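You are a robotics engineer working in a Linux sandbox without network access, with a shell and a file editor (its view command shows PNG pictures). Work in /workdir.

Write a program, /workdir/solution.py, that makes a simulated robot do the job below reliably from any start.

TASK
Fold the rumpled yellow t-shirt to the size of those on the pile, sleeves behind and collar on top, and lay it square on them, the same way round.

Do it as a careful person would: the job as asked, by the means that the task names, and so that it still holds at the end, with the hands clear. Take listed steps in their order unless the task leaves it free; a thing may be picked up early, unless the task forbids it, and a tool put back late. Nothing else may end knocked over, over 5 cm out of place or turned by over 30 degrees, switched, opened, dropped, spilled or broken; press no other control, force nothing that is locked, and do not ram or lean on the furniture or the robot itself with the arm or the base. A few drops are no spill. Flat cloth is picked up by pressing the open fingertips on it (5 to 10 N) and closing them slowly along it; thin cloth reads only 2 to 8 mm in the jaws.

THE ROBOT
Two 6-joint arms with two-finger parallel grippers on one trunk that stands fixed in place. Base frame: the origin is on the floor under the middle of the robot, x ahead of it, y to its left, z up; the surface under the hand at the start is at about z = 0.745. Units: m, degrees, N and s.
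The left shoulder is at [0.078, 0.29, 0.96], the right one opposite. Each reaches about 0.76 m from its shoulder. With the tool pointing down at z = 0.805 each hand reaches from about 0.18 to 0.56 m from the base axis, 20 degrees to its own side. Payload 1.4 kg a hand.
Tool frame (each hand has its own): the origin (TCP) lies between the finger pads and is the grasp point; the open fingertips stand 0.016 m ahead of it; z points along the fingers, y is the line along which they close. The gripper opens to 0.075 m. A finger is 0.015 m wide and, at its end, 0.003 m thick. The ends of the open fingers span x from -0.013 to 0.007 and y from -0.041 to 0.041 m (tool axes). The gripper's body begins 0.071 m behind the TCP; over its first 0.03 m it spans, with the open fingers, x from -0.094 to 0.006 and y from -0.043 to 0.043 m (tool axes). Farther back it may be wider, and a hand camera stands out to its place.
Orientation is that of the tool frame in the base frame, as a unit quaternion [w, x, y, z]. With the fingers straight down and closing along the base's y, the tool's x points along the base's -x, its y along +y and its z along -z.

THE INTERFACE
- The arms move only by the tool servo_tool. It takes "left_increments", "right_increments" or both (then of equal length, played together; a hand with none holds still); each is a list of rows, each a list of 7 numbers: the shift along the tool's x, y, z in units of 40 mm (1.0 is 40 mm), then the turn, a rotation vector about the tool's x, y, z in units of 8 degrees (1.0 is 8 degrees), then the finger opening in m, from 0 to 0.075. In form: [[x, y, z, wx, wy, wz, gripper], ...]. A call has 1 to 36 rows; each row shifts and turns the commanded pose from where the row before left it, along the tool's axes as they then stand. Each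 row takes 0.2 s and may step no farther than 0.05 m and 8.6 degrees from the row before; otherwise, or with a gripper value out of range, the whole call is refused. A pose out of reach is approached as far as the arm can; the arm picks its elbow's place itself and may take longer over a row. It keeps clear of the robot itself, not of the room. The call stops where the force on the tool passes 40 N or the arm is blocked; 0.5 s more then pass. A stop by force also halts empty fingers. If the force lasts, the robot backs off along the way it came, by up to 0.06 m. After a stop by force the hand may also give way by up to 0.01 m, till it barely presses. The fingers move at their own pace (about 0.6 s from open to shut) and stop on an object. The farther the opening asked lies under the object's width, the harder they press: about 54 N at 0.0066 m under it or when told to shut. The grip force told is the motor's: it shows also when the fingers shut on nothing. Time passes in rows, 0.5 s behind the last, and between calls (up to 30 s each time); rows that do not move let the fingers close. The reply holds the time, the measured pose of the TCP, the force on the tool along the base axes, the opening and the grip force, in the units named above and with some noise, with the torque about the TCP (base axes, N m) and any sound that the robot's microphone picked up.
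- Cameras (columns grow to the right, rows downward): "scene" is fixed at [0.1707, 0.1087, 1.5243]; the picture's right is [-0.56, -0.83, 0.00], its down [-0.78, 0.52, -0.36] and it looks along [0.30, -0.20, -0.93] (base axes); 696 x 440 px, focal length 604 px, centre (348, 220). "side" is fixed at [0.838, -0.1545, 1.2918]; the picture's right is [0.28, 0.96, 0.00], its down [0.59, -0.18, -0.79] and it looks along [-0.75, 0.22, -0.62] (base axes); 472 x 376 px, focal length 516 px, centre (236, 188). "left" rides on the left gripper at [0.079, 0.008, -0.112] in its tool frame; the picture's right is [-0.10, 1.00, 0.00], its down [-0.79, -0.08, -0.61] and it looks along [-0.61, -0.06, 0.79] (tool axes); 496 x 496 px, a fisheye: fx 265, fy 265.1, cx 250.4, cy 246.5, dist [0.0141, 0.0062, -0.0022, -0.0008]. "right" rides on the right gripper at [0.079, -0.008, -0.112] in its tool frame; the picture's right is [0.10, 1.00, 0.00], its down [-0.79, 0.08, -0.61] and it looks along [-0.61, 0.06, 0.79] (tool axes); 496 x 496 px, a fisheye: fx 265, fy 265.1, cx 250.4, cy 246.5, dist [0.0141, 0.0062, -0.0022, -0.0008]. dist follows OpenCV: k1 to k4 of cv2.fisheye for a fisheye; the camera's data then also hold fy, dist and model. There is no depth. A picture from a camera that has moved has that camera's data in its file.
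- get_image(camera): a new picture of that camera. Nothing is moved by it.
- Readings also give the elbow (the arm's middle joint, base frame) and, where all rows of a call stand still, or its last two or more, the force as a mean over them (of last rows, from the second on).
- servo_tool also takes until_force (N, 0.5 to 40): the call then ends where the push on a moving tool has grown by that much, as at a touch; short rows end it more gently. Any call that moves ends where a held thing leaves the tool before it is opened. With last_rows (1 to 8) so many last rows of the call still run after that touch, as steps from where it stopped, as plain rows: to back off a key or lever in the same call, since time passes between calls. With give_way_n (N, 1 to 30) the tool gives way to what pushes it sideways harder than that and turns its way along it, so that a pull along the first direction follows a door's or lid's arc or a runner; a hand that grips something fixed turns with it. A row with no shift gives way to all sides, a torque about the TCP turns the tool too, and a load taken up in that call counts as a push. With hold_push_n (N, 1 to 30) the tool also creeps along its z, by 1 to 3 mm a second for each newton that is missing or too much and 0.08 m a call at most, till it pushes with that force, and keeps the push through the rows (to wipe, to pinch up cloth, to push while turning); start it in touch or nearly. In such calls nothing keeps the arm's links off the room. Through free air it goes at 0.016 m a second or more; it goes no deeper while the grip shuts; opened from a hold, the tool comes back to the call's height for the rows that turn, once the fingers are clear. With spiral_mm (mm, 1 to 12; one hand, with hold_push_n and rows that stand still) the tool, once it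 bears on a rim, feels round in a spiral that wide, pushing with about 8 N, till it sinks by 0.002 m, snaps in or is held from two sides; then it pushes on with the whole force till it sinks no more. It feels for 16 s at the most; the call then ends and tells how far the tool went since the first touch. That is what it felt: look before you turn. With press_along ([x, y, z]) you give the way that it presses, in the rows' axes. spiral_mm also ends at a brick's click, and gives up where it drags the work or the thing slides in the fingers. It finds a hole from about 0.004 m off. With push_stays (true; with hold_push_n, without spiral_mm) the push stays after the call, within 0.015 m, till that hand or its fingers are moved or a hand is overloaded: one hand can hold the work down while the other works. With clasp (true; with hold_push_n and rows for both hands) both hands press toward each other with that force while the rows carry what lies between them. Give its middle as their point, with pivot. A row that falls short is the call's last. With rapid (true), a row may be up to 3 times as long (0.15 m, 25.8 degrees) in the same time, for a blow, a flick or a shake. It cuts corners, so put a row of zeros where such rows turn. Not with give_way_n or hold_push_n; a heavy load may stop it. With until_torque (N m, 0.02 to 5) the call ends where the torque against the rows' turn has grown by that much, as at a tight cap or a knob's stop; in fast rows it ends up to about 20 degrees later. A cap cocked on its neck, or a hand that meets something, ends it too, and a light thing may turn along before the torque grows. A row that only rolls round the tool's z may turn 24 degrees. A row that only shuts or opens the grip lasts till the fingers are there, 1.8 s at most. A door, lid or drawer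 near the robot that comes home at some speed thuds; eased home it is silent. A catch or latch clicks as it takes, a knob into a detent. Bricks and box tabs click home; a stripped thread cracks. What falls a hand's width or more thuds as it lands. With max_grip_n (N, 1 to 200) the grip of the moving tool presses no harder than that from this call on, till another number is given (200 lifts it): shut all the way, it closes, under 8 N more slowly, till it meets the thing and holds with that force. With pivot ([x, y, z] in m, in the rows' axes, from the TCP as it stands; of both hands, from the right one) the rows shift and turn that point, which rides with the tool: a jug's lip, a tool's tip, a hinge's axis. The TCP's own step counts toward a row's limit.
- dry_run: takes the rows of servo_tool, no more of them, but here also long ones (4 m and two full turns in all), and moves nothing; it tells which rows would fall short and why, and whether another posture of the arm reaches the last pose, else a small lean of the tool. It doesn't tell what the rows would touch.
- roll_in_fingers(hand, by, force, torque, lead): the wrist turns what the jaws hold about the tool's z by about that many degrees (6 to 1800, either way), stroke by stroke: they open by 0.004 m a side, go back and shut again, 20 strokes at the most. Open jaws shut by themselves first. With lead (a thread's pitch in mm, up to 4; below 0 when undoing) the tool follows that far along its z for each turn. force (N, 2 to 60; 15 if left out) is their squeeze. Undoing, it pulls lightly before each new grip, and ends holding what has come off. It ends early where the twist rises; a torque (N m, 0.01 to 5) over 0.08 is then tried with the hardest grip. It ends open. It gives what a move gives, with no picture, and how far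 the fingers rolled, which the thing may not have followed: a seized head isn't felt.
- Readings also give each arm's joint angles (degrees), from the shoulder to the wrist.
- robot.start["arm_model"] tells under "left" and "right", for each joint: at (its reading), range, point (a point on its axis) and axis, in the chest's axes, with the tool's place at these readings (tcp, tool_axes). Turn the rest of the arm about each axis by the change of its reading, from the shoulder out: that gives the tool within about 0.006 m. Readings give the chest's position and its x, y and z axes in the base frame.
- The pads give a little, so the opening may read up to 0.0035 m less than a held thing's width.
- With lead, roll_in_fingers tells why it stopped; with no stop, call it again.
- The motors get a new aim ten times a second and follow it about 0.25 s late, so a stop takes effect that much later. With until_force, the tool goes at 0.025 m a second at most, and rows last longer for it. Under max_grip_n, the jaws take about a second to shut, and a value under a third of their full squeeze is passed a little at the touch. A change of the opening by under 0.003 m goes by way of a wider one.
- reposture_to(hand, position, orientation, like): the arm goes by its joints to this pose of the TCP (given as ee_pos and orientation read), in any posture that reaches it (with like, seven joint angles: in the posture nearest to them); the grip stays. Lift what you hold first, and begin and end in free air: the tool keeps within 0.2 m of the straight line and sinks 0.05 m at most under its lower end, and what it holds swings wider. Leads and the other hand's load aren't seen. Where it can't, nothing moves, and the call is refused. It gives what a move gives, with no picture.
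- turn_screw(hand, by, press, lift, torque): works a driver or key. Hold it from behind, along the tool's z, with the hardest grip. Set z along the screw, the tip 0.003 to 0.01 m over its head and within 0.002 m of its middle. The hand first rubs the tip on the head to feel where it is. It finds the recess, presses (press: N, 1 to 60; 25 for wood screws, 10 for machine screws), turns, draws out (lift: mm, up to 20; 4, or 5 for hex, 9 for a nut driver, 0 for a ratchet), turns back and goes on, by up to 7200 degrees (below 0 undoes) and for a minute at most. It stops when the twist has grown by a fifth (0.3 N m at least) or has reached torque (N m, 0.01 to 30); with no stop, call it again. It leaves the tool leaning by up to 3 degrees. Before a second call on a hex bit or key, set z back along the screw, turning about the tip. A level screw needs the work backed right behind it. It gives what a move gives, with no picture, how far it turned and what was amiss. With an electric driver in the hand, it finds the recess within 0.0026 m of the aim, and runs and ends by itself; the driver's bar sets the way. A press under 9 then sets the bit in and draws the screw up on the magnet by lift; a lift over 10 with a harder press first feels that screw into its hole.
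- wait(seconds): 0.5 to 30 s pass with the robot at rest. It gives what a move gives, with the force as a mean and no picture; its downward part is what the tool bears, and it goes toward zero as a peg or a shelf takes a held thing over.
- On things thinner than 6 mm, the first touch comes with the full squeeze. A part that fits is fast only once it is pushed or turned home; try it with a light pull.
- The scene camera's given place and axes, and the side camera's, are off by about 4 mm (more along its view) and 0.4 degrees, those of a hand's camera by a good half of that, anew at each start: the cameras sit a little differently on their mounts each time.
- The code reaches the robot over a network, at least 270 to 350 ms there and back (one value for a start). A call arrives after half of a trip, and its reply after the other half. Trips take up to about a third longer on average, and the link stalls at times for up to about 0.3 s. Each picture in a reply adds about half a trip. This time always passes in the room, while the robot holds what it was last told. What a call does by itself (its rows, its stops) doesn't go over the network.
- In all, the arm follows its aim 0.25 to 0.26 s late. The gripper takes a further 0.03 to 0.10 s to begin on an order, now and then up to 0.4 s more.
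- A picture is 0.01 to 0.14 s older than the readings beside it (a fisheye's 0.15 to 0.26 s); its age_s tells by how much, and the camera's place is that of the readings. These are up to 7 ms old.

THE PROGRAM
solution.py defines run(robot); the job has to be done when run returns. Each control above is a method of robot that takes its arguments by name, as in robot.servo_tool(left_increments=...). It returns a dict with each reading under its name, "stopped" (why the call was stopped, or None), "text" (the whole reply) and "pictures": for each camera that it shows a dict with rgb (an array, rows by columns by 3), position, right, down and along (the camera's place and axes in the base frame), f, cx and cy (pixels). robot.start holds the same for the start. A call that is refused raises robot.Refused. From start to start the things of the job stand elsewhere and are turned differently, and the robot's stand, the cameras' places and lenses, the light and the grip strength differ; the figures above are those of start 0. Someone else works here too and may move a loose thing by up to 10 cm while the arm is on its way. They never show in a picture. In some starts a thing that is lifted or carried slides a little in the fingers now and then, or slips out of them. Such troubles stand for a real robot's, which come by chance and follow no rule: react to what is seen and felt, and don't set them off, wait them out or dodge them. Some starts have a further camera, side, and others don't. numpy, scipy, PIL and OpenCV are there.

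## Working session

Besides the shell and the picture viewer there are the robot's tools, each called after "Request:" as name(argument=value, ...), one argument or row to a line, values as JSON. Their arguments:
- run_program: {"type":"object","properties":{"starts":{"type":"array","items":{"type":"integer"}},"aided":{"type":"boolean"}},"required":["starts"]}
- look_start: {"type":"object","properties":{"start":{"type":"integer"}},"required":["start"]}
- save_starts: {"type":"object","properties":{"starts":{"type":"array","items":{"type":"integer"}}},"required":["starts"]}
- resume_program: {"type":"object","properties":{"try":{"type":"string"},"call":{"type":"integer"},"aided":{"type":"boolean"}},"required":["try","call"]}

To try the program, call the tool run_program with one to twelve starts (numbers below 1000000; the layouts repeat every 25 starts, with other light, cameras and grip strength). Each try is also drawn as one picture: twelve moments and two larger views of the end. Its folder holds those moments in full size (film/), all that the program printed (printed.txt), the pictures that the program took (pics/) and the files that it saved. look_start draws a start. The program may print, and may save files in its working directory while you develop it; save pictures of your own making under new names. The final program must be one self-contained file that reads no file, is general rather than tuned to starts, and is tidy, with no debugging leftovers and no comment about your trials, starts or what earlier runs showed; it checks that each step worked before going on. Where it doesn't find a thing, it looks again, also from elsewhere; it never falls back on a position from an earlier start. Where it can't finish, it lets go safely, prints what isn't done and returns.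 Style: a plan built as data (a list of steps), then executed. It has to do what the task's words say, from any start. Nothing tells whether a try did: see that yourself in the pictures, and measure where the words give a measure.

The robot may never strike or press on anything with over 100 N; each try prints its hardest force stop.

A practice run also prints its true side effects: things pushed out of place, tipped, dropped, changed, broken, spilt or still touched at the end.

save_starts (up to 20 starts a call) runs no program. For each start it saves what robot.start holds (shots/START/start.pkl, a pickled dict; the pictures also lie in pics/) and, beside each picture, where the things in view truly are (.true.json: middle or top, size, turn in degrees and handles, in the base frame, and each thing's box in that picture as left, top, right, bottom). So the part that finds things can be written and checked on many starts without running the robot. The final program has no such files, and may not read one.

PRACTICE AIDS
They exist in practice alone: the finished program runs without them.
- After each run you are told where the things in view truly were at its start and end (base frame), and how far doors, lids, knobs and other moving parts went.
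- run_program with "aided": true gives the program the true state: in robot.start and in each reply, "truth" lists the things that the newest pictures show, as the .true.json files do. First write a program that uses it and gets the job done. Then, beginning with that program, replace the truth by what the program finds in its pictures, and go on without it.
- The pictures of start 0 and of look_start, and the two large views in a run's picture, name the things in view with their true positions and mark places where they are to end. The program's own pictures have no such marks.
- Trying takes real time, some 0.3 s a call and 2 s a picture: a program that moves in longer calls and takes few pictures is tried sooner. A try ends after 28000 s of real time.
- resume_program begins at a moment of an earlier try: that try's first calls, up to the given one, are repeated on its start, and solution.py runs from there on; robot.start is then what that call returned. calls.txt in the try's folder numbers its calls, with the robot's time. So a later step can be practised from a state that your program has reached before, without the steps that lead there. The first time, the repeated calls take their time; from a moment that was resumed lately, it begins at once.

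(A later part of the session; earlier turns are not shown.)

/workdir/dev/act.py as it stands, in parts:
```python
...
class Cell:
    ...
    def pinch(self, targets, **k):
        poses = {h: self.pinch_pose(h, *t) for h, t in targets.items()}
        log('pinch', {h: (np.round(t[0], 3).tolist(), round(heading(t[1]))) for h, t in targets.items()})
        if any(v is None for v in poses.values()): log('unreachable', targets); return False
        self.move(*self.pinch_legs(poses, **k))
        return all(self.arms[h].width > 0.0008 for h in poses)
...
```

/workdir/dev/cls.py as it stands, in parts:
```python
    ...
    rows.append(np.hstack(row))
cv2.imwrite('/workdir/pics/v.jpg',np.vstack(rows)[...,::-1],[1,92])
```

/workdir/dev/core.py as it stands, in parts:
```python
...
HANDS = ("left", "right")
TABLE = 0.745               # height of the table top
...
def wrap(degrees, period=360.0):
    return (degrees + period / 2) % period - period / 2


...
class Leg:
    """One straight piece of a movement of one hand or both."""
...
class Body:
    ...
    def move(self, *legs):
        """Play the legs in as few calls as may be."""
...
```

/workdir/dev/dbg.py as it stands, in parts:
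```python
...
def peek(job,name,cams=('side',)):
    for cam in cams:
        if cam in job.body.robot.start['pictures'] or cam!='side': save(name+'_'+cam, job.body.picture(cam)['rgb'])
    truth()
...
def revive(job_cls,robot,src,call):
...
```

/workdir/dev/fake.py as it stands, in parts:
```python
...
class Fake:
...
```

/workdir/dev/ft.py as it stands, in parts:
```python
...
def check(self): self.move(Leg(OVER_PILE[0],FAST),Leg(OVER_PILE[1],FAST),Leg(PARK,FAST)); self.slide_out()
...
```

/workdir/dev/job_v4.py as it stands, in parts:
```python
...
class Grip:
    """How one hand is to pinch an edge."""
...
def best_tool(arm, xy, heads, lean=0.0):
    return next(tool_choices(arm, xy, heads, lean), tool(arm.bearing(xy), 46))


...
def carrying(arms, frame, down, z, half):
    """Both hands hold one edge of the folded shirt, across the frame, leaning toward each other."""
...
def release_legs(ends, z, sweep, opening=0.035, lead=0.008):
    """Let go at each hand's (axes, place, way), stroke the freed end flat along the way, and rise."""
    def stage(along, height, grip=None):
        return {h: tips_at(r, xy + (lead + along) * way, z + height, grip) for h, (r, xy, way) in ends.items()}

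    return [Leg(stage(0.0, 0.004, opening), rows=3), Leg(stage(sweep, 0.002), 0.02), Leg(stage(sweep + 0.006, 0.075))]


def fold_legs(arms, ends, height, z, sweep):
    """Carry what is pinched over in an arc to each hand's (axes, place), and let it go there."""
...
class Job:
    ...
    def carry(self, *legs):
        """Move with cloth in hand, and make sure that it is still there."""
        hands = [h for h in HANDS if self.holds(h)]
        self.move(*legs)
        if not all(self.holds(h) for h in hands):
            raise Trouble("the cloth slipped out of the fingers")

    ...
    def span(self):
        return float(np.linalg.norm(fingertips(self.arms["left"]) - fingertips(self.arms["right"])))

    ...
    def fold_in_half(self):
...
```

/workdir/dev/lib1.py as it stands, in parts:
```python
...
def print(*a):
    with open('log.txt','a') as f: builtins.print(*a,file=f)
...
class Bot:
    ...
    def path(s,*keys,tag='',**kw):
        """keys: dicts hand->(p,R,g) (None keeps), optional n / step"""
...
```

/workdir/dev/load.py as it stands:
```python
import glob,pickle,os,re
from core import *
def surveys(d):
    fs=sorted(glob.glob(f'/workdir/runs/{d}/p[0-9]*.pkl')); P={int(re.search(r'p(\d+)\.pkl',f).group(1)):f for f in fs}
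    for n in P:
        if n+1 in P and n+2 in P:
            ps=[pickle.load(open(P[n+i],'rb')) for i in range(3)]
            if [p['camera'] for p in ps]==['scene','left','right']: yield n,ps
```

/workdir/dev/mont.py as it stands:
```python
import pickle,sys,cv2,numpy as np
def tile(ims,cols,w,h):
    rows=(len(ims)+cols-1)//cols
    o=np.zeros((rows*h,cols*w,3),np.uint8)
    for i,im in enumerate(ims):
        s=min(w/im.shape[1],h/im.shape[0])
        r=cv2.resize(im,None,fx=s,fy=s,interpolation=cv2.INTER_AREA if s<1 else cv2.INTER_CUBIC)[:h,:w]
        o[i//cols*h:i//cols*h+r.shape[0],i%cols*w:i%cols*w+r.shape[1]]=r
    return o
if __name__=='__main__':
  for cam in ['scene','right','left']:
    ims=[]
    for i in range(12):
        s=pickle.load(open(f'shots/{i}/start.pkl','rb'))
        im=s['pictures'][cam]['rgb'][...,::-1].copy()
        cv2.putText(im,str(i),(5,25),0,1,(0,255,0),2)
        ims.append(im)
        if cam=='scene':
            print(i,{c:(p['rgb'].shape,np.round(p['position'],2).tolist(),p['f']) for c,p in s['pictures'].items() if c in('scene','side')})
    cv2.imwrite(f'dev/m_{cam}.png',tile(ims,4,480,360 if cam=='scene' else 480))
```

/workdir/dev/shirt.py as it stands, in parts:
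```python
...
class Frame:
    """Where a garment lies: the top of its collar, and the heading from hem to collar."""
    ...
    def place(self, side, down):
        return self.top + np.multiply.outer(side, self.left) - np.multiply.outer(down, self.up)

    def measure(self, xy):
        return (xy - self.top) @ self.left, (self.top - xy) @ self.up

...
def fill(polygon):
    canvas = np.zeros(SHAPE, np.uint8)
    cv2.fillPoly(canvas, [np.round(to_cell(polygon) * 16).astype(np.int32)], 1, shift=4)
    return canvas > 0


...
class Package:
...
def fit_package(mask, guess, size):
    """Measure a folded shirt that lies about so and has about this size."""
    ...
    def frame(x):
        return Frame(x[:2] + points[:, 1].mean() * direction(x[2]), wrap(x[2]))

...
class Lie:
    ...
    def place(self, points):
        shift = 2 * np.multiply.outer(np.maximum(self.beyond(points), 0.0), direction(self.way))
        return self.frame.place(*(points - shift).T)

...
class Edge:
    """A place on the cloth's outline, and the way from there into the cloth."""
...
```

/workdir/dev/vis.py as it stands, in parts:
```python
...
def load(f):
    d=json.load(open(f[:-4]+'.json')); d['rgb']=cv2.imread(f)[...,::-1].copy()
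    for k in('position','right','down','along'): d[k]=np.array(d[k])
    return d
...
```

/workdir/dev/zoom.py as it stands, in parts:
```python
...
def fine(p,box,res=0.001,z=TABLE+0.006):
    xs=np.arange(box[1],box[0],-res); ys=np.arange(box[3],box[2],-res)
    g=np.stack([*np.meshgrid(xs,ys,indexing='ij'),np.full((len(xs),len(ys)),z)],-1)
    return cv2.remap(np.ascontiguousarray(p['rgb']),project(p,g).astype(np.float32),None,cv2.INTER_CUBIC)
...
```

```bash
cd /workdir; cat > dev/expB.py <<'EOF'
from job import *
def fold_over(self):
    f=self.frame
    self.pinch({h: Grip(Edge(rim(self.mask,f.place(-s*HOLD,0.1),f.up),-f.up),(f.head+180-s*90,),24,0.045,0.058,5) for h,s in SIDE.items()})
    dbg.peek(self,'grip',('side',))
    half=self.span()/2+0.002
    t=Frame(f.place(0,LENGTH+0.01),wrap(f.head+180))
    ends={h:(best_tool(self.arms[h],t.place(s*half,0.02),(t.head-s*70,),24),t.place(s*half,0.05)) for h,s in SIDE.items()}
    legs=fold_legs(self.arms,ends,0.125,TABLE+0.026,0.028)
    self.move(*legs[:4]); dbg.peek(self,'mid',('side','scene'))
    self.move(*legs[4:8]); dbg.peek(self,'down',('side',))
    self.move(*legs[8:])
    self.frame=t
    self.package=self.measure(PILE_SIZE,TABLE+0.018,0.6,'x'); dbg.peek(self,'pkg',('side',))
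def carry_over(self):
    f=self.frame
    self.pinch({h: Grip(Edge(rim(self.mask,f.place(s*HOLD,0.1),f.up),-f.up),(f.head-s*70,),24,0.048,0.062,5) for h,s in SIDE.items()})
    dbg.peek(self,'grip',('side','left','right'))
    half=self.span()/2+0.002
    def over(frame,down,z): return carrying(self.arms,frame,down,z,half)
    self.carry(Leg(over(f,0.07,0.85)),Leg(over(f,0.15,0.96)),Leg(over(f,0.17,1.05)))
    dbg.peek(self,'hang',('side','left'))
    g,last=self.pile,0.045
    self.carry(Leg(over(g,0.17,1.05)),Leg(over(g,0.235,1.02),0.02),Leg({},rows=2))
    end=over(g,last,PILE_TOP+0.022)
    legs=release_legs({h:(end[h].r,g.place(s*half,last),g.up) for h,s in SIDE.items()},PILE_TOP+0.022,0.03,0.045,0.008)
    self.carry(Leg(over(g,0.235,PILE_TOP+0.18),0.02),Leg(over(g,last+0.04,PILE_TOP+0.055),0.025),Leg(end,0.02))
    dbg.peek(self,'down',('side','right'))
    self.move(legs[0]); dbg.peek(self,'open',('side','right'))
    self.move(*legs[1:])
EOF
cat > solution.py <<'EOF'
import sys,os
sys.path.insert(0,'/workdir/dev')
import job,dbg,expB
def run(robot):
    dbg.ST.update(once=True)
    j=dbg.revive(job.Job,robot,'027_start104',106)
    j.frame=job.fit_package(j.mask,j.frame,(0.184,job.LENGTH)).frame
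    expB.fold_over(j); expB.carry_over(j); j.check()
EOF
cat > dev/t16.py <<'EOF'
from fake import *
import dbg,job,expB
from job import *
f=Fake(29); j=dbg.revive(Job,f,'027_start104',106)
for h in HANDS: f.arms[h].command=j.arms[h].command; f.arms[h].goal=j.arms[h].goal
dbg.peek=lambda *a:None
j.frame=job.fit_package(j.mask,j.frame,(0.184,job.LENGTH)).frame
def survey(self,z=0):
    self.move(Leg(LOOK,FAST)); self.mask=fill(self.frame.place(*FOLDED.T))
Job.survey=survey
expB.fold_over(j); expB.carry_over(j)
EOF
cd dev; python3 t16.py | cut -c1-200
```

```text
#107 [0s cpu1.0 t=1.2] n=2 | l [0.37, 0.37, 1.1] e[0, 0, 0] F[0, 0, -1] w64.0 | r [0.37, -0.16, 1.1] e[0, 0, 0] F[0, -1, 0] w64.0
   TXT ['']
   axes left [0.289 0.193] wanted [-104.] got -105 24
   axes right [0.257 0.061] wanted [76.] got 77 24
#108 dry 14 ok
#109 [0s cpu1.2 t=5.2] n=14 | l [0.292, 0.2, 0.753] e[0, 0, 0] F[0, 0, -1] w4.0 | r [0.258, 0.046, 0.75] e[0, 0, 0] F[0, -1, 0] w4.0
   TXT ['']
   axes left [0.665 0.109] wanted [-84.] got -54 45
   axes right [ 0.63  -0.036] wanted [56.] got 57 42
#110 [1s cpu1.3 t=7.7] n=8 | l [0.461, 0.164, 0.896] e[0, 0, 0] F[0, 0, -1] w4.0 | r [0.427, 0.004, 0.896] e[0, 0, 0] F[0, -1, 0] w4.0
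   TXT ['']
#111 [1s cpu1.4 t=10.1] n=8 | l [0.629, 0.125, 0.782] e[0, 0, 0] F[0, 0, -1] w4.0 | r [0.595, -0.037, 0.783] e[0, 0, 0] F[0, -1, 0] w4.0
   TXT ['']
#112 [1s cpu1.6 t=12.4] n=7 | l [0.67, 0.116, 0.857] e[0, 0, 0] F[0, 0, -1] w35.0 | r [0.636, -0.047, 0.858] e[0, 0, 0] F[0, -1, 0] w35.0
   TXT ['']
#113 [1s cpu1.7 t=14.2] n=5 | l [0.37, 0.37, 1.1] e[0, 0, 0] F[0, 0, -1] w4.0 | r [0.37, -0.16, 1.1] e[0, 0, 0] F[0, -1, 0] w4.0
   TXT ['']
   PKG Package(frame=Frame(top=array([0.66723363, 0.03292316]), head=np.float64(-13.297170581988752)), width=np.float64(0.18498457567577775), length=np.float64(0.22571687375689456), share=np.float64(0
#114 [1s cpu1.7 t=15.5] n=2 | l [0.37, 0.37, 1.1] e[0, 0, 0] F[0, 0, -1] w68.0 | r [0.37, -0.16, 1.1] e[0, 0, 0] F[0, -1, 0] w68.0
   TXT ['']
   axes left [0.654 0.106] wanted [-83.] got -58 44
   axes right [ 0.622 -0.026] wanted [57.] got 58 41
#115 dry 15 ok
#116 [1s cpu2.2 t=19.7] n=15 | l [0.626, 0.121, 0.744] e[0, 0, 0] F[0, 0, -1] w4.0 | r [0.599, -0.038, 0.744] e[0, 0, 0] F[0, -1, 0] w4.0
   TXT ['']
#117 [2s cpu2.4 t=22.9] n=12 | l [0.523, 0.15, 1.065] e[0, 0, 0] F[0, 0, -1] w4.0 | r [0.481, -0.009, 1.063] e[0, 0, 0] F[0, -1, 0] w4.0
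   TXT ['']
#118 [2s cpu2.6 t=27.2] n=17 | l [0.222, -0.199, 1.033] e[0, 0, 0] F[0, 0, -1] w4.0 | r [0.233, -0.358, 1.035] e[0, 0, 0] F[0, -1, 0] w4.0
   TXT ['']
#119 [2s cpu2.7 t=30.8] n=14 | l [0.411, -0.179, 0.822] e[0, 0, 0] F[0, 0, -1] w4.0 | r [0.428, -0.342, 0.824] e[0, 0, 0] F[0, -1, 0] w4.0
   TXT ['']
#120 [2s cpu2.7 t=32.3] n=3 | l [0.419, -0.178, 0.826] e[0, 0, 0] F[0, 0, -1] w45.0 | r [0.436, -0.341, 0.828] e[0, 0, 0] F[0, -1, 0] w45.0
   TXT ['']
#121 [2s cpu2.8 t=33.9] n=4 | l [0.454, -0.174, 0.897] e[0, 0, 0] F[0, 0, -1] w45.0 | r [0.472, -0.337, 0.899] e[0, 0, 0] F[0, -1, 0] w45.0
   TXT ['']
```

Request:
resume_program(
  try="027_start104",
  call=106,
  aided=true,
)

```text
start 104: the program ran to its end; ended at 308 s after 42 calls; force stops 1, the hardest at 40 N; side effects: none; picture: runs/028_start104/film.png
truly, at the start (base frame, m): small yellow t-shirt middle [0.386, 0.139, 0.779], its own corners (two of the hem, then the upper outer ends) [[0.377, 0.102, 0.747], [0.364, 0.159, 0.747], [0.374, 0.238, 0.746], [0.441, 0.103, 0.746]], the middle of its top edge [0.38, 0.17, 0.803], 19% lying open; folded red t-shirt middle [0.357, -0.272, 0.776], turned -85.0 degrees; folded blue t-shirt middle [0.357, -0.266, 0.755], turned -87.0 degrees
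truly, at the end (base frame, m): small yellow t-shirt middle [0.345, -0.242, 0.8], its own corners (two of the hem, then the upper outer ends) [[0.458, -0.187, 0.808], [0.451, -0.314, 0.806], [0.354, -0.279, 0.793], [0.319, -0.158, 0.784]], the middle of its top edge [0.345, -0.193, 0.824], 27% lying open; folded red t-shirt middle [0.357, -0.272, 0.776], turned -85.0 degrees; folded blue t-shirt middle [0.357, -0.266, 0.755], turned -87.0 degrees
A pinch was cut short: a pose was out of reach
A pinch was cut short: stopped in row 8 (right hand): the force on the tool passed its limit at 40 N (the readings are from after the stop); the commanded pose is now the measured one
```

```bash
cd /workdir; cut -c1-260 runs/028_start104/log.txt; cat > dev/sh.py <<'EOF'
"""sh.py run_start [pattern]: tile the saved pictures"""
import sys,glob,cv2,os,re
from mont import tile
fs=[f for d in sys.argv[1].split(',') for f in sorted(glob.glob(f'/workdir/runs/{d}/d*.jpg')) if re.search(sys.argv[2] if len(sys.argv)>2 else '',f)]
ims=[]
for f in fs:
    im=cv2.imread(f); cv2.putText(im,os.path.basename(f)[1:-4],(4,18),0,0.6,(0,255,0),2); ims.append(im)
W=int(os.environ.get('W',470))
cv2.imwrite('/workdir/pics/v.jpg',tile(ims,int(os.environ.get('COLS',4)),W,int(W*0.8)),[1,90]); print(len(ims))
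EOF
python3 dev/sh.py 028_start104
```

```text
#107 [854s cpu1.3 t=237.5] n=2 | l [0.369, 0.367, 1.09] e[-1, -3, -10] F[0, -1, -2] w64.0 | r [0.373, -0.159, 1.096] e[3, 1, -4] F[0, 0, 0] w64.0
   axes left [0.289 0.193] wanted [-104.] got -105 24
   axes right [0.257 0.061] wanted [76.] got 77 24
#108 dry 14 ok
#109 [873s cpu1.5 t=241.8] n=14 | l [0.297, 0.196, 0.767] e[5, -4, 14] F[-5, 3, 20] w2.7 | r [0.263, 0.062, 0.766] e[4, 15, 17] F[-4, -4, 7] w3.4
   truth [[0.65, 0.092, 0.761], [0.636, -0.015, 0.755], [0.362, 0.071, 0.774], [0.337, 0.125, 0.76]] neck [0.25, 0.124, 0.755] open 0.52 top 0.784
   axes left [0.662 0.099] wanted [-84.] got -54 45
   axes right [ 0.632 -0.026] wanted [56.] got 58 43
#110 [893s cpu1.6 t=244.4] n=8 | l [0.463, 0.159, 0.898] e[1, 2, 1] F[-7, 1, -1] w2.7 | r [0.428, 0.015, 0.9] e[-2, -2, 4] F[-7, -5, -1] w3.2
#111 pic scene
saved 1 mid_scene
   truth [[0.65, 0.093, 0.761], [0.636, -0.015, 0.755], [0.491, 0.059, 0.786], [0.478, 0.118, 0.76]] neck [0.436, 0.08, 0.898] open 0.35 top 0.906
#112 [917s cpu1.8 t=247.4] n=8 | l [0.626, 0.116, 0.785] e[-1, 0, 3] F[-9, 3, 2] w2.7 | r [0.597, -0.027, 0.789] e[-1, 1, 6] F[-10, -4, 3] w3.2
   truth [[0.653, 0.093, 0.756], [0.633, -0.016, 0.756], [0.542, 0.039, 0.75], [0.513, 0.113, 0.759]] neck [0.627, 0.028, 0.795] open 0.28 top 0.8
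#113 [937s cpu1.9 t=249.8] n=7 | l [0.668, 0.106, 0.858] e[0, 1, 1] F[-4, 1, -1] w35.1 | r [0.634, -0.038, 0.845] e[-3, 0, -12] F[10, 4, 0] w35.1
#114 [942s cpu1.9 t=252.2] n=7 | l [0.372, 0.368, 1.1] e[2, -2, 0] F[-2, -1, -3] w0.0 | r [0.366, -0.159, 1.092] e[-4, 1, -8] F[-2, -2, -5] w0.0
#115 pic scene
#116 pic left
   grain 0.94 58207 [-0.2  0.1 -0.1] [ 1. -2.  1.]
#117 pic right
   grain 0.93 61697 [ 0.1 -0.   0. ] [-1. -2.  1.]
   truth [[0.656, 0.095, 0.755], [0.633, -0.014, 0.756], [0.542, 0.039, 0.75], [0.511, 0.114, 0.758]] neck [0.64, 0.019, 0.762] open 0.28 top 0.793
saved 2 survey
STATE 117
   PKG Package(frame=Frame(top=array([0.65557975, 0.03159536]), head=np.float64(-13.35528853698196)), width=np.float64(0.21233895891771487), length=np.float64(0.20564454656317305), share=np.float64(0.9368994826311899), jut=np.float64(0.005530558303877275))
   truth [[0.656, 0.095, 0.755], [0.633, -0.014, 0.756], [0.542, 0.039, 0.75], [0.511, 0.114, 0.758]] neck [0.64, 0.019, 0.762] open 0.28 top 0.793
#118 [953s cpu3.3 t=257.0] n=2 | l [0.372, 0.368, 1.1] e[2, -2, 0] F[1, 1, 0] w68.0 | r [0.367, -0.158, 1.097] e[-3, 2, -3] F[0, -2, -2] w68.0
   axes left [0.639 0.106] wanted [-83.] got -67 45
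   axes right [ 0.616 -0.029] wanted [57.] got 58 39
#119 dry 15 ok
#120 [956s cpu3.7 t=260.4] n=15 | l [0.639, 0.113, 0.839] e[25, -8, 95] F[-5, 2, 1] w61.9 | r [0.609, -0.036, 0.813] e[16, 4, 69] F[9, 4, -3] w61.7
   TXT ['left hand out of reach, approached as far as the arm can: row 5 (row 5: the arm is stretched; short by 0.003 m and 0.0 degrees)']
REPINCH ['left', 'right']
#121 [959s cpu3.7 t=262.7] n=6 | l [0.635, 0.118, 0.945] e[-3, 5, -14] F[-10, 1, -2] w45.1 | r [0.612, -0.038, 0.939] e[4, -1, 6] F[4, 2, 1] w45.1
#122 reposture left [ 1. -1. -2.]
#123 reposture right [1. 0. 3.]
#124 [963s cpu3.7 t=266.4] n=2 | l [0.635, 0.119, 0.945] e[0, 0, 0] F[3, 0, 1] w68.0 | r [0.612, -0.038, 0.936] e[0, 0, -4] F[-3, -1, -1] w67.8
   axes left [0.639 0.106] wanted [-83.] got -67 45
   axes right [ 0.616 -0.029] wanted [57.] got 58 39
#125 dry 12 ok
#126 [972s cpu4.2 t=269.6] n=12 | l [0.64, 0.113, 0.779] e[26, -8, 35] F[-4, 1, 2] w62.4 | r [0.617, -0.043, 0.771] e[24, -3, 26] F[-12, -4, 2] w61.7
   TXT ['stopped in row 8 (right hand): the force on the tool passed its limit at 40 N (the readings are from after the stop); the commanded pose is now the measured one']
REPINCH ['left', 'right']
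#127 [986s cpu4.3 t=271.7] n=6 | l [0.641, 0.111, 0.882] e[1, -2, -17] F[0, -1, -2] w44.7 | r [0.614, -0.041, 0.871] e[-3, 2, -20] F[-2, -1, 1] w45.1
#128 reposture left [-0. -1. -1.]
#129 reposture right [0. 2. 0.]
#130 [992s cpu4.3 t=275.1] n=2 | l [0.638, 0.111, 0.87] e[-3, -1, -12] F[-1, 0, -1] w68.5 | r [0.615, -0.04, 0.874] e[-2, 0, -7] F[2, 1, -1] w67.8
   axes left [0.639 0.106] wanted [-83.] got -67 45
   axes right [ 0.616 -0.029] wanted [57.] got 58 39
#131 dry 11 ok
#132 [1017s cpu4.6 t=279.1] n=11 | l [0.625, 0.112, 0.771] e[11, -10, 27] F[10, -2, 4] w6.9 | r [0.605, -0.035, 0.767] e[12, 5, 22] F[-12, -6, 6] w4.4
#133 pic left
saved 3 grip_left
#134 pic right
saved 4 grip_right
   truth [[0.636, 0.086, 0.769], [0.63, -0.023, 0.76], [0.554, 0.035, 0.75], [0.521, 0.11, 0.757]] neck [0.649, 0.015, 0.753] open 0.25 top 0.797
#135 [1068s cpu4.8 t=283.8] n=12 | l [0.504, 0.143, 1.053] e[-1, -1, -10] F[-1, 0, -3] w6.7 | r [0.469, -0.004, 1.056] e[-3, -1, -7] F[6, 3, 2] w4.2
#136 pic left
saved 5 hang_left
   truth [[0.505, 0.114, 1.048], [0.492, 0.025, 1.069], [0.511, 0.056, 0.972], [0.505, 0.16, 0.95]] neck [0.443, 0.121, 0.994] open 0.13 top 1.073
#137 [1111s cpu4.9 t=288.6] n=17 | l [0.222, -0.208, 1.027] e[-1, -2, -5] F[2, -5, 2] w6.7 | r [0.232, -0.351, 1.036] e[0, -1, 1] F[2, 1, 1] w4.2
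#138 [1139s cpu5.1 t=292.4] n=14 | l [0.408, -0.188, 0.829] e[-4, -2, 7] F[-2, 1, 2] w6.7 | r [0.425, -0.337, 0.824] e[-2, -3, 0] F[-6, 2, -2] w4.2
#139 pic right
saved 6 down_right
   truth [[0.412, -0.212, 0.822], [0.431, -0.31, 0.822], [0.351, -0.278, 0.794], [0.311, -0.16, 0.794]] neck [0.337, -0.208, 0.839] open 0.25 top 0.846
#140 [1157s cpu5.1 t=294.3] n=3 | l [0.418, -0.186, 0.831] e[-1, -1, 5] F[-9, 9, 0] w44.7 | r [0.434, -0.334, 0.828] e[-1, -1, 0] F[-4, 0, 0] w44.9
#141 pic right
saved 7 open_right
   truth [[0.438, -0.2, 0.816], [0.443, -0.31, 0.813], [0.351, -0.278, 0.796], [0.309, -0.16, 0.786]] neck [0.327, -0.208, 0.837] open 0.26 top 0.847
#142 [1174s cpu5.2 t=296.6] n=4 | l [0.458, -0.182, 0.904] e[3, 0, 8] F[-2, 1, 0] w44.7 | r [0.468, -0.332, 0.888] e[-2, -2, -11] F[-1, 0, -2] w44.9
#143 [1182s cpu5.3 t=299.8] n=11 | l [0.369, 0.37, 1.097] e[-1, 0, -3] F[-3, -2, -2] w0.0 | r [0.383, -0.27, 1.099] e[3, 0, -1] F[2, -1, 1] w0.0
#144 pic right
   grain 0.96 32516 [ 0.4 -0.3 -0.1] [ 1. -1.  3.]
#145 [1190s cpu6.0 t=304.1] n=11 | l [0.369, 0.37, 1.098] e[-1, 0, -2] F[-2, -1, -2] w0.0 | r [0.38, -0.27, 1.099] e[0, 0, -1] F[3, 2, 2] w0.0
#146 pic right
   grain 0.95 46819 [ 0.2  0.1 -0.1] [0. 6. 0.]
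saved 8 end
saved 9 end_right
   truth [[0.458, -0.187, 0.808], [0.451, -0.314, 0.806], [0.354, -0.279, 0.793], [0.319, -0.158, 0.784]] neck [0.345, -0.193, 0.824] open 0.27 top 0.844
#147 [1196s cpu6.6 t=307.4] n=7 | l [0.17, 0.47, 1.02] e[0, 0, 0] F[2, 2, 5] w0.0 | r [0.172, -0.473, 1.02] e[2, -3, 0] F[-1, 1, -1] w0.0
#148 pic scene
saved 10 end_scene
   truth [[0.458, -0.187, 0.808], [0.451, -0.314, 0.806], [0.354, -0.279, 0.793], [0.319, -0.158, 0.784]] neck [0.345, -0.193, 0.824] open 0.27 top 0.844
END [-0.091  0.124] [0.003 0.213] Package(frame=Frame(top=array([ 0.45329421, -0.25681351]), head=np.float64(-4.897738037459561)), width=np.float64(0.205939034044976), length=np.float64(0.18983238729679874), share=np.float64(0.8932719263115739), jut=np.float64
10
```

View /workdir/pics/v.jpg

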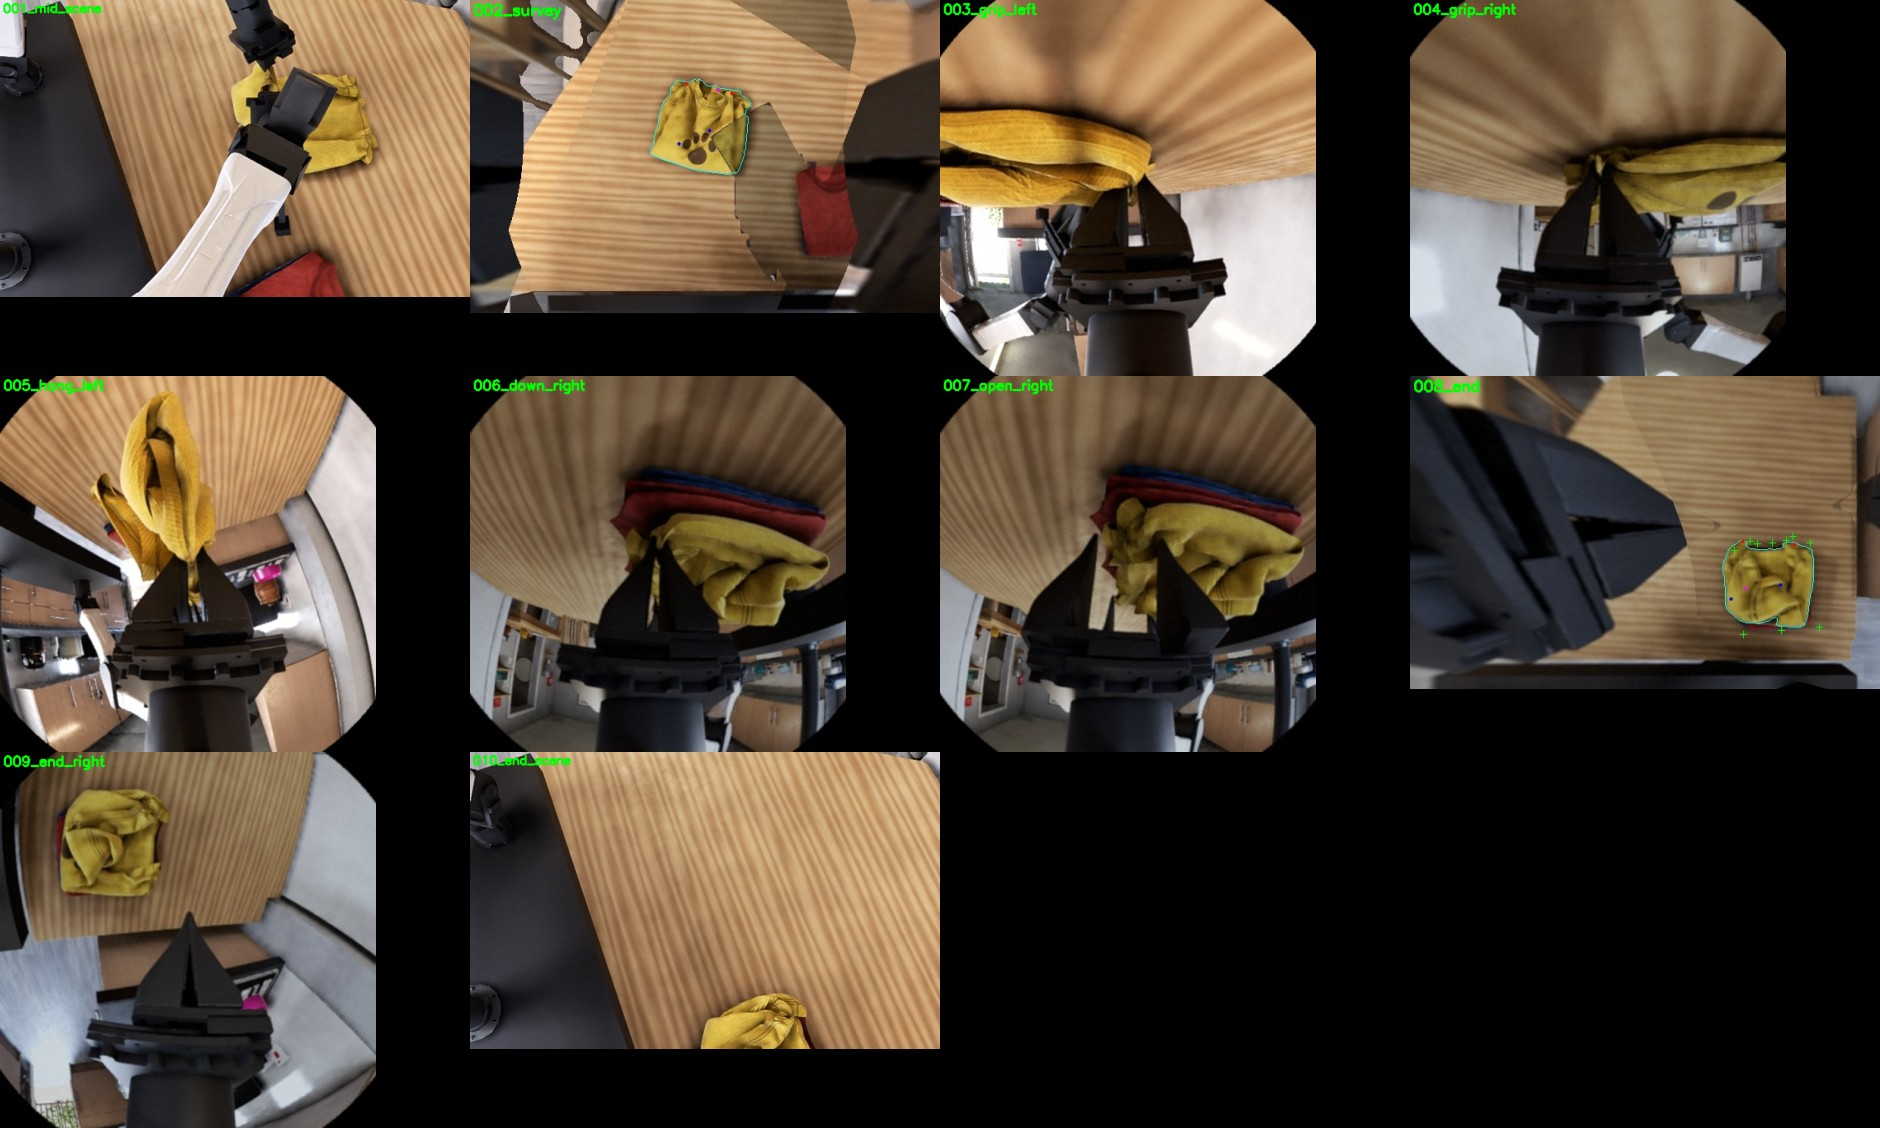

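```bash
cd /workdir/dev; cat zz.py zoom.py; cat > t17.py <<'EOF'
import sys,pickle,cv2,numpy as np
from zoom import fine
from mont import tile
def v(d,k,c,half,z,N=620):
    p=pickle.load(open(f'/workdir/runs/{d}/p{k:03d}.pkl','rb')); box=(c[0]-half,c[0]+half,c[1]-half,c[1]+half)
    return cv2.resize(fine(p['picture'],box,2*half/N,z),(N,N))[...,::-1]
ims=[v('027_start104',81,(0.44,0.08),0.28,0.75),v('027_start104',105,(0.44,0.08),0.28,0.755),v('028_start104',116,(0.55,0.06),0.16,0.765),v('028_start104',117,(0.55,0.06),0.16,0.765),v('028_start104',115,(0.55,0.06),0.16,0.765),v('027_start104',113,(0.36,0.12),0.16,0.765)]
cv2.imwrite('/workdir/pics/v.jpg',tile(ims,3,620,620))
EOF
python3 t17.py
```

```text
"""zz.py run:start:call[,call..] ... [env BOX, RES, Z]: fine top views of the pictures taken at these calls"""
import sys,os,pickle
from job import *
from zoom import fine
box=eval(os.environ.get('BOX','(0.2,0.74,-0.14,0.40)')); res=float(os.environ.get('RES',0.0012)); z=float(os.environ.get('Z',0.753))
rows=[]
for a in sys.argv[1:]:
    r,s,ks=a.split(':'); row=[]
    for k in ks.split(','):
        p=pickle.load(open(f'/workdir/runs/{r}_start{s}/p{int(k):03d}.pkl','rb'))
        im=fine(p['picture'],box,res,z)
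        t=p['truth']
        if t:
            for i,c in enumerate(t['own_corners']+[t['neck']]):
                cv2.circle(im,(int((box[3]-c[1])/res),int((box[1]-c[0])/res)),3,[(255,0,0),(255,0,0),(0,0,255),(0,0,255),(255,0,255)][i],-1)
        cv2.putText(im,f'{r}:{s}:{k}',(3,14),0,0.45,(0,255,0),1)
        row.append(im)
    rows.append(row)
n=max(map(len,rows))
cv2.imwrite('/workdir/pics/v.jpg',np.vstack([np.hstack(r+[np.zeros_like(r[0])]*(n-len(r))) for r in rows])[...,::-1],[1,92])
"""zoom.py run:start:k ... : fine top views (1 mm) of survey k, from each camera"""
import sys,core
from job import *
from load import surveys
def fine(p,box,res=0.001,z=TABLE+0.006):
    xs=np.arange(box[1],box[0],-res); ys=np.arange(box[3],box[2],-res)
    g=np.stack([*np.meshgrid(xs,ys,indexing='ij'),np.full((len(xs),len(ys)),z)],-1)
    return cv2.remap(np.ascontiguousarray(p['rgb']),project(p,g).astype(np.float32),None,cv2.INTER_CUBIC)
if __name__=='__main__':
  rows=[]
  for a in sys.argv[1:]:
    r,s,k=a.split(':'); ps=list(surveys(f'{r}_start{s}'))[int(k)-2][1]
    rows.append(np.hstack([fine(p['picture'],(0.24,0.6,-0.09,0.46)) for p in ps]))
  cv2.imwrite('/workdir/pics/v.jpg',np.vstack(rows)[...,::-1],[1,92])
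```

View /workdir/pics/v.jpg

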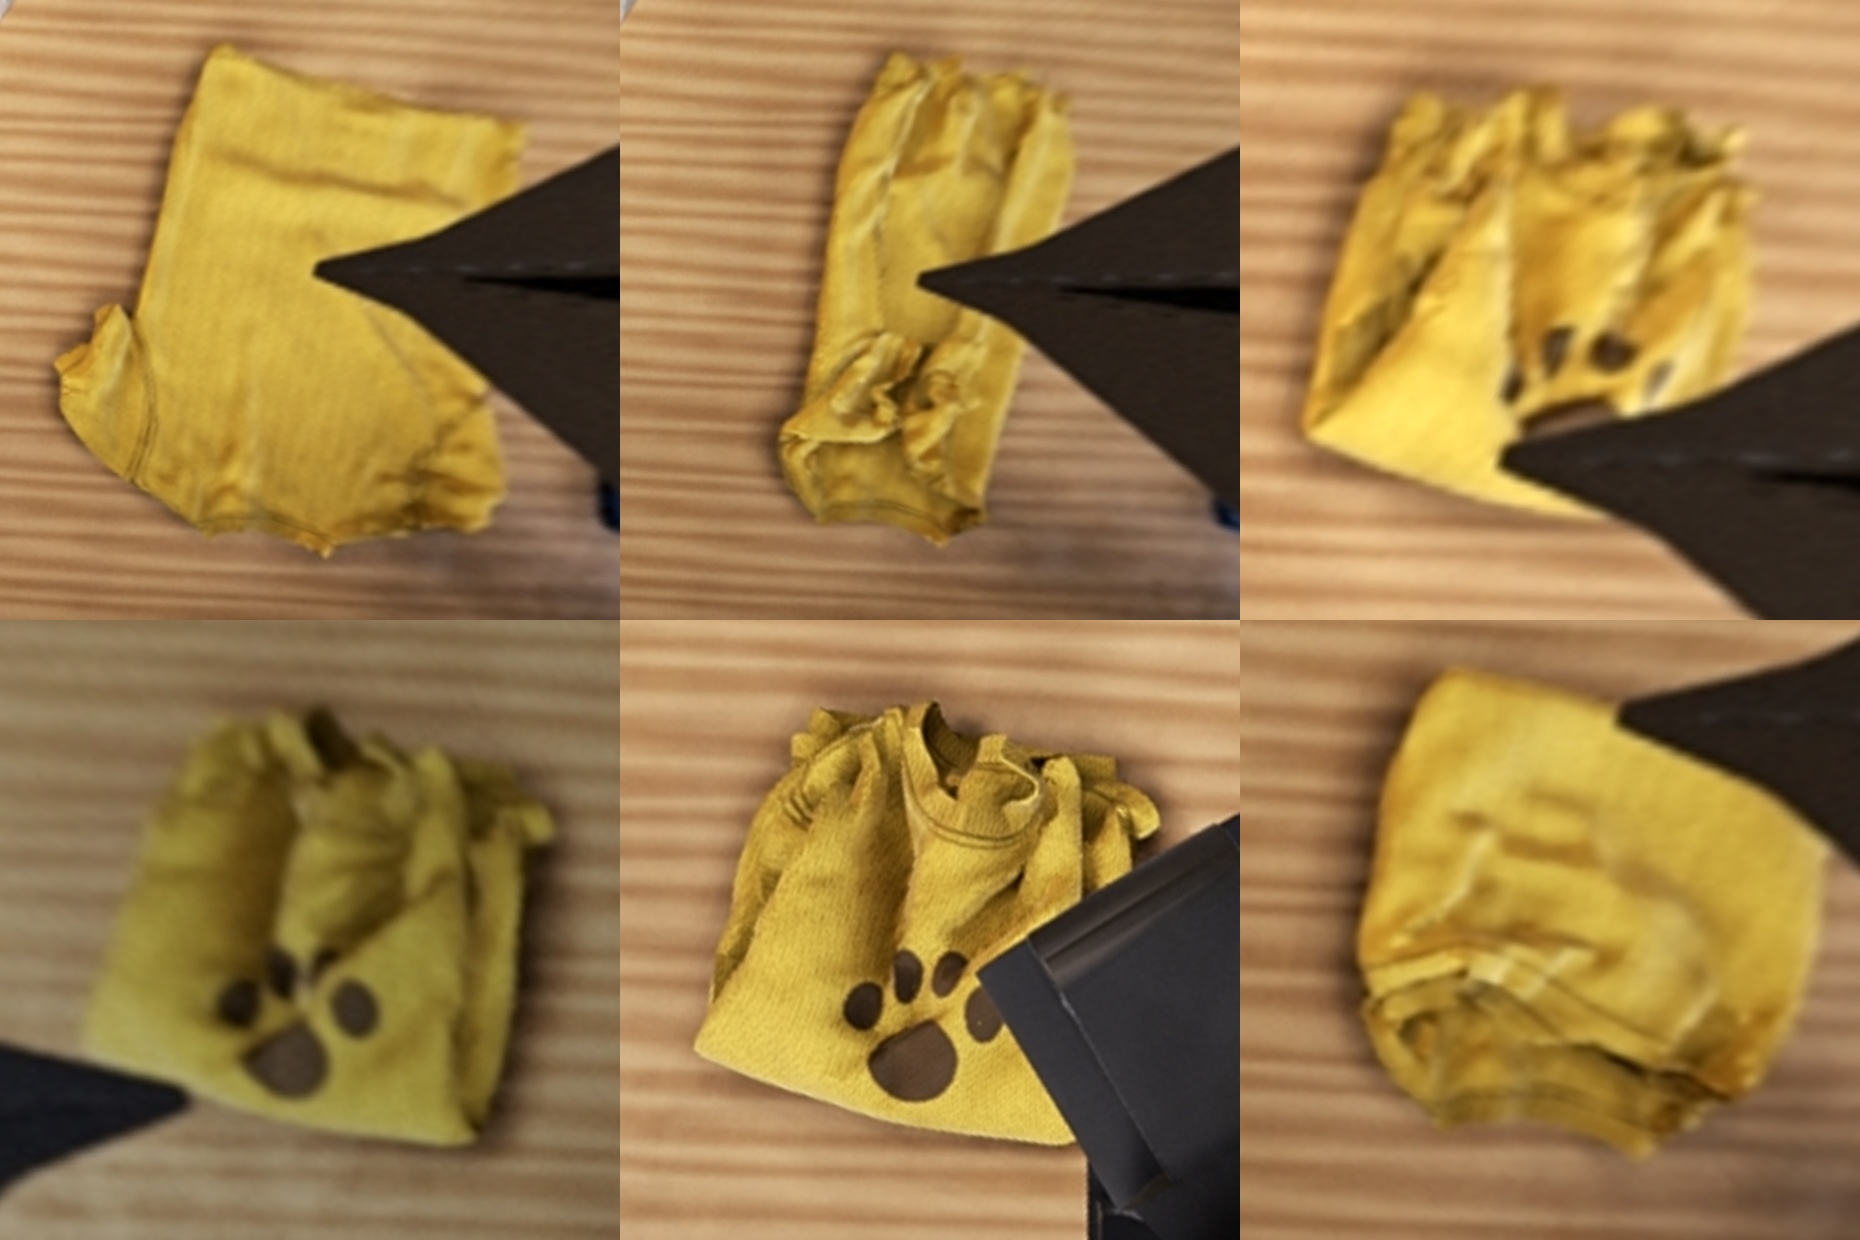

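```bash
cd /workdir; cat > dev/expU.py <<'EOF'
from job import *
def stack(self):
    f,length=self.frame,self.package.length
    self.pinch({h: Grip(Edge(rim(self.mask,f.place(-s*HOLD,0.1),-f.up),f.up),(f.head+180-s*90,),24,ST.get('depth',0.04),0.06,4) for h,s in SIDE.items()})
    dbg.peek(self,'grip',HANDS)
    half=self.span()/2+0.002
    t=Frame(f.place(0,length),wrap(f.head+180))
    def over(frame,down,z): return carrying(self.arms,frame,down,z,half)
    self.carry(Leg(over(t,0.05,0.85)),Leg(over(t,0.13,0.96)),Leg(over(t,0.13,1.06)))
    dbg.peek(self,'hang',('left','right'))
    g,last=self.pile,0.205
    self.carry(Leg(over(g,0.0,1.06)),Leg(over(g,-0.025,PILE_TOP+0.235),0.02),Leg({},rows=2))
    end=over(g,last,PILE_TOP+0.02)
    legs=release_legs({h:(end[h].r,g.place(s*half,last),-g.up) for h,s in SIDE.items()},PILE_TOP+0.022,0.015,0.04,0.012)
    self.carry(Leg(over(g,0.015,PILE_TOP+0.2),0.02),Leg(over(g,0.09,PILE_TOP+0.135),0.025))
    dbg.peek(self,'half',('right',))
    self.carry(Leg(over(g,last-0.03,PILE_TOP+0.052),0.025),Leg(end,0.02))
    dbg.peek(self,'down',('right',))
    self.move(*legs)
EOF
cat > solution.py <<'EOF'
import sys,os
sys.path.insert(0,'/workdir/dev')
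import job,dbg,expU
def run(robot):
    dbg.ST.update(once=True)
    j=dbg.revive(job.Job,robot,'027_start104',106)
    j.frame=job.fit_package(j.mask,j.frame,(0.184,job.LENGTH)).frame
    j.fold_in_half(); expU.stack(j); j.check()
EOF
cat > dev/t16.py <<'EOF'
from fake import *
import dbg,job,expU
from job import *
f=Fake(29); j=dbg.revive(Job,f,'027_start104',114)
for h in HANDS: f.arms[h].command=j.arms[h].command; f.arms[h].goal=j.arms[h].goal
dbg.peek=lambda *a:None
j.package=job.fit_package(j.mask,j.frame,PILE_SIZE); j.frame=j.package.frame
expU.stack(j)
EOF
cd dev; python3 t16.py | cut -c1-200 | grep -v "TXT \[''\]"
```

```text
#115 [0s cpu0.8 t=1.2] n=2 | l [0.37, 0.37, 1.1] e[0, 0, 0] F[0, 0, -1] w66.0 | r [0.37, -0.16, 1.1] e[0, 0, 0] F[0, -1, 0] w66.0
   axes left [0.473 0.15 ] wanted [-106.] got -104 24
   axes right [0.435 0.02 ] wanted [74.] got 72 24
#116 dry 14 ok
#117 [0s cpu1.1 t=5.2] n=14 | l [0.462, 0.16, 0.749] e[0, 0, 0] F[0, 0, -1] w4.0 | r [0.421, 0.008, 0.748] e[0, 0, 0] F[0, -1, 0] w4.0
#118 [1s cpu1.2 t=8.1] n=10 | l [0.364, 0.192, 1.074] e[0, 0, 0] F[0, 0, -1] w4.0 | r [0.324, 0.034, 1.073] e[0, 0, 0] F[0, -1, 0] w4.0
#119 [1s cpu1.4 t=11.9] n=15 | l [0.477, -0.168, 1.031] e[0, 0, 0] F[0, 0, -1] w4.0 | r [0.494, -0.335, 1.036] e[0, 0, 0] F[0, -1, 0] w4.0
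#120 [1s cpu1.4 t=14.2] n=7 | l [0.366, -0.182, 0.934] e[0, 0, 0] F[0, 0, -1] w4.0 | r [0.38, -0.345, 0.937] e[0, 0, 0] F[0, -1, 0] w4.0
#121 [1s cpu1.5 t=16.6] n=8 | l [0.252, -0.197, 0.821] e[0, 0, 0] F[0, 0, -1] w4.0 | r [0.268, -0.359, 0.822] e[0, 0, 0] F[0, -1, 0] w4.0
#122 [1s cpu1.5 t=18.7] n=6 | l [0.219, -0.2, 0.898] e[0, 0, 0] F[0, 0, -1] w40.0 | r [0.236, -0.362, 0.899] e[0, 0, 0] F[0, -1, 0] w40.0
```

Request:
resume_program(
  try="027_start104",
  call=106,
  aided=true,
)

```text
start 104: the program ran to its end; ended at 288 s after 28 calls; force stops 0; side effects: none; picture: runs/029_start104/film.png
truly, at the start (base frame, m): small yellow t-shirt middle [0.386, 0.139, 0.779], its own corners (two of the hem, then the upper outer ends) [[0.377, 0.102, 0.747], [0.364, 0.159, 0.747], [0.374, 0.238, 0.746], [0.441, 0.103, 0.746]], the middle of its top edge [0.38, 0.17, 0.803], 19% lying open; folded red t-shirt middle [0.357, -0.272, 0.776], turned -85.0 degrees; folded blue t-shirt middle [0.357, -0.266, 0.755], turned -87.0 degrees
truly, at the end (base frame, m): small yellow t-shirt middle [0.333, -0.282, 0.798], its own corners (two of the hem, then the upper outer ends) [[0.385, -0.174, 0.794], [0.403, -0.371, 0.758], [0.339, -0.313, 0.794], [0.389, -0.269, 0.797]], the middle of its top edge [0.463, -0.284, 0.788], 33% lying open; folded red t-shirt middle [0.357, -0.272, 0.776], turned -85.0 degrees; folded blue t-shirt middle [0.357, -0.266, 0.755], turned -87.0 degrees
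```

```bash
cd /workdir; cut -c1-260 runs/029_start104/log.txt; python3 dev/sh.py 029_start104
```

```text
#107 [6s cpu0.7 t=237.4] n=2 | l [0.369, 0.367, 1.09] e[-1, -3, -10] F[-1, 0, -3] w54.0 | r [0.373, -0.159, 1.096] e[3, 1, -4] F[0, 0, 1] w54.0
   axes left [0.656 0.105] wanted [-59.] got -58 45
   axes right [ 0.619 -0.031] wanted [31.] got 30 35
#108 dry 15 ok
#109 [27s cpu0.9 t=242.4] n=15 | l [0.655, 0.111, 0.769] e[20, -4, 26] F[-2, 0, 4] w2.5 | r [0.614, -0.028, 0.766] e[15, 7, 21] F[6, 2, 3] w4.8
   half 0.06701939189686132
#110 [71s cpu1.1 t=248.0] n=23 | l [0.29, 0.202, 0.854] e[-4, 2, -4] F[-1, 0, -3] w34.9 | r [0.257, 0.05, 0.848] e[-1, -3, -9] F[0, -1, -2] w35.5
#111 [75s cpu1.2 t=250.1] n=6 | l [0.368, 0.366, 1.099] e[-2, -4, -1] F[-1, 0, -2] w0.0 | r [0.365, -0.158, 1.099] e[-5, 2, -1] F[-3, -1, -5] w0.0
#112 pic scene
#113 pic left
   grain 0.95 62316 [-0.1 -0.2 -0.2] [1. 4. 2.]
#114 pic right
   grain 0.95 67840 [-0.1 -0.   0.3] [-1.  2.  1.]
   truth [[0.327, 0.191, 0.76], [0.282, 0.075, 0.762], [0.374, 0.068, 0.77], [0.356, 0.114, 0.756]] neck [0.26, 0.11, 0.747] open 0.31 top 0.791
saved 1 survey
STATE 114
   PKG Package(frame=Frame(top=array([0.26132124, 0.13995709]), head=np.float64(163.55387742065636)), width=np.float64(0.21623744464710823), length=np.float64(0.2202236723356867), share=np.float64(0.9409378960709759), jut=np.float64(0.00672210935570972))
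#115 [85s cpu2.9 t=254.9] n=2 | l [0.368, 0.366, 1.099] e[-2, -4, -1] F[2, 1, 1] w65.9 | r [0.365, -0.158, 1.099] e[-5, 2, -1] F[-2, 0, -3] w65.9
   axes left [0.472 0.149] wanted [-106.] got -108 24
   axes right [0.432 0.019] wanted [74.] got 73 24
#116 dry 14 ok
#117 [107s cpu3.2 t=259.7] n=14 | l [0.473, 0.154, 0.772] e[11, -5, 23] F[4, 0, 9] w7.8 | r [0.437, 0.018, 0.77] e[18, 10, 22] F[4, 0, 6] w6.5
#118 pic left
saved 2 grip_left
#119 pic right
saved 3 grip_right
   truth [[0.336, 0.192, 0.761], [0.288, 0.071, 0.762], [0.381, 0.066, 0.771], [0.362, 0.113, 0.756]] neck [0.266, 0.109, 0.747] open 0.28 top 0.792
#120 [142s cpu3.4 t=263.5] n=10 | l [0.36, 0.184, 1.07] e[-2, 0, -4] F[0, 1, -4] w7.1 | r [0.327, 0.043, 1.069] e[2, 0, -4] F[-1, -3, -4] w6.5
#121 pic left
saved 4 hang_left
#122 pic right
saved 5 hang_right
   truth [[0.356, 0.205, 0.897], [0.294, 0.03, 0.877], [0.32, 0.085, 0.971], [0.353, 0.121, 0.923]] neck [0.366, 0.086, 0.844] open 0.1 top 1.078
#123 [179s cpu3.6 t=268.6] n=15 | l [0.475, -0.176, 1.035] e[-3, 1, 4] F[0, 0, 0] w7.1 | r [0.488, -0.323, 1.038] e[-6, 3, 2] F[-2, 1, -1] w6.3
#124 [195s cpu3.7 t=270.9] n=7 | l [0.368, -0.192, 0.929] e[1, -1, -5] F[5, -6, 1] w7.1 | r [0.38, -0.336, 0.936] e[1, 1, -1] F[5, 1, 1] w6.3
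#125 pic right
saved 6 half_right
   truth [[0.4, -0.197, 0.788], [0.401, -0.382, 0.763], [0.371, -0.313, 0.827], [0.423, -0.275, 0.797]] neck [0.481, -0.299, 0.753] open 0.19 top 0.942
#126 [221s cpu3.8 t=273.8] n=8 | l [0.258, -0.208, 0.833] e[5, -3, 12] F[-1, 5, 2] w7.1 | r [0.273, -0.35, 0.825] e[6, 0, 3] F[1, 1, 2] w6.3
#127 pic right
saved 7 down_right
   truth [[0.384, -0.176, 0.795], [0.402, -0.371, 0.758], [0.339, -0.313, 0.794], [0.389, -0.269, 0.796]] neck [0.463, -0.286, 0.788] open 0.3 top 0.833
#128 [241s cpu3.8 t=276.4] n=6 | l [0.219, -0.203, 0.884] e[-1, 6, -13] F[1, -1, -3] w40.3 | r [0.231, -0.35, 0.894] e[-4, 3, -4] F[-1, 2, -2] w40.3
#129 [245s cpu3.9 t=279.7] n=12 | l [0.366, 0.374, 1.102] e[-4, 4, 2] F[-3, -2, -4] w0.0 | r [0.381, -0.271, 1.097] e[1, -1, -3] F[0, -1, -2] w0.0
#130 pic right
   grain 0.96 33944 [ 0.6 -0.1  0.1] [ 2. -3.  2.]
#131 [251s cpu4.5 t=283.9] n=11 | l [0.367, 0.374, 1.102] e[-3, 4, 2] F[-3, -1, -3] w0.0 | r [0.381, -0.27, 1.099] e[1, 0, -1] F[3, 0, 2] w0.0
#132 pic right
   grain 0.95 48045 [ 0.1 -0.  -0.1] [0. 6. 1.]
saved 8 end
saved 9 end_right
   truth [[0.385, -0.174, 0.794], [0.403, -0.371, 0.758], [0.339, -0.313, 0.794], [0.389, -0.269, 0.797]] neck [0.463, -0.284, 0.788] open 0.33 top 0.822
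#133 [258s cpu5.3 t=287.4] n=7 | l [0.171, 0.471, 1.021] e[1, 1, 1] F[-1, -1, -1] w0.0 | r [0.168, -0.471, 1.024] e[-2, -1, 4] F[0, 1, 2] w0.0
#134 pic scene
saved 10 end_scene
   truth [[0.385, -0.174, 0.794], [0.403, -0.371, 0.758], [0.339, -0.313, 0.794], [0.389, -0.269, 0.797]] neck [0.463, -0.284, 0.788] open 0.33 top 0.822
END [-0.111  0.105] [0.002 0.237] Package(frame=Frame(top=array([ 0.46585036, -0.26107355]), head=np.float64(5.46142837583821)), width=np.float64(0.2039678275606169), length=np.float64(0.23789481711580457), share=np.float64(0.9228001308472359), jut=np.float64(
10
```

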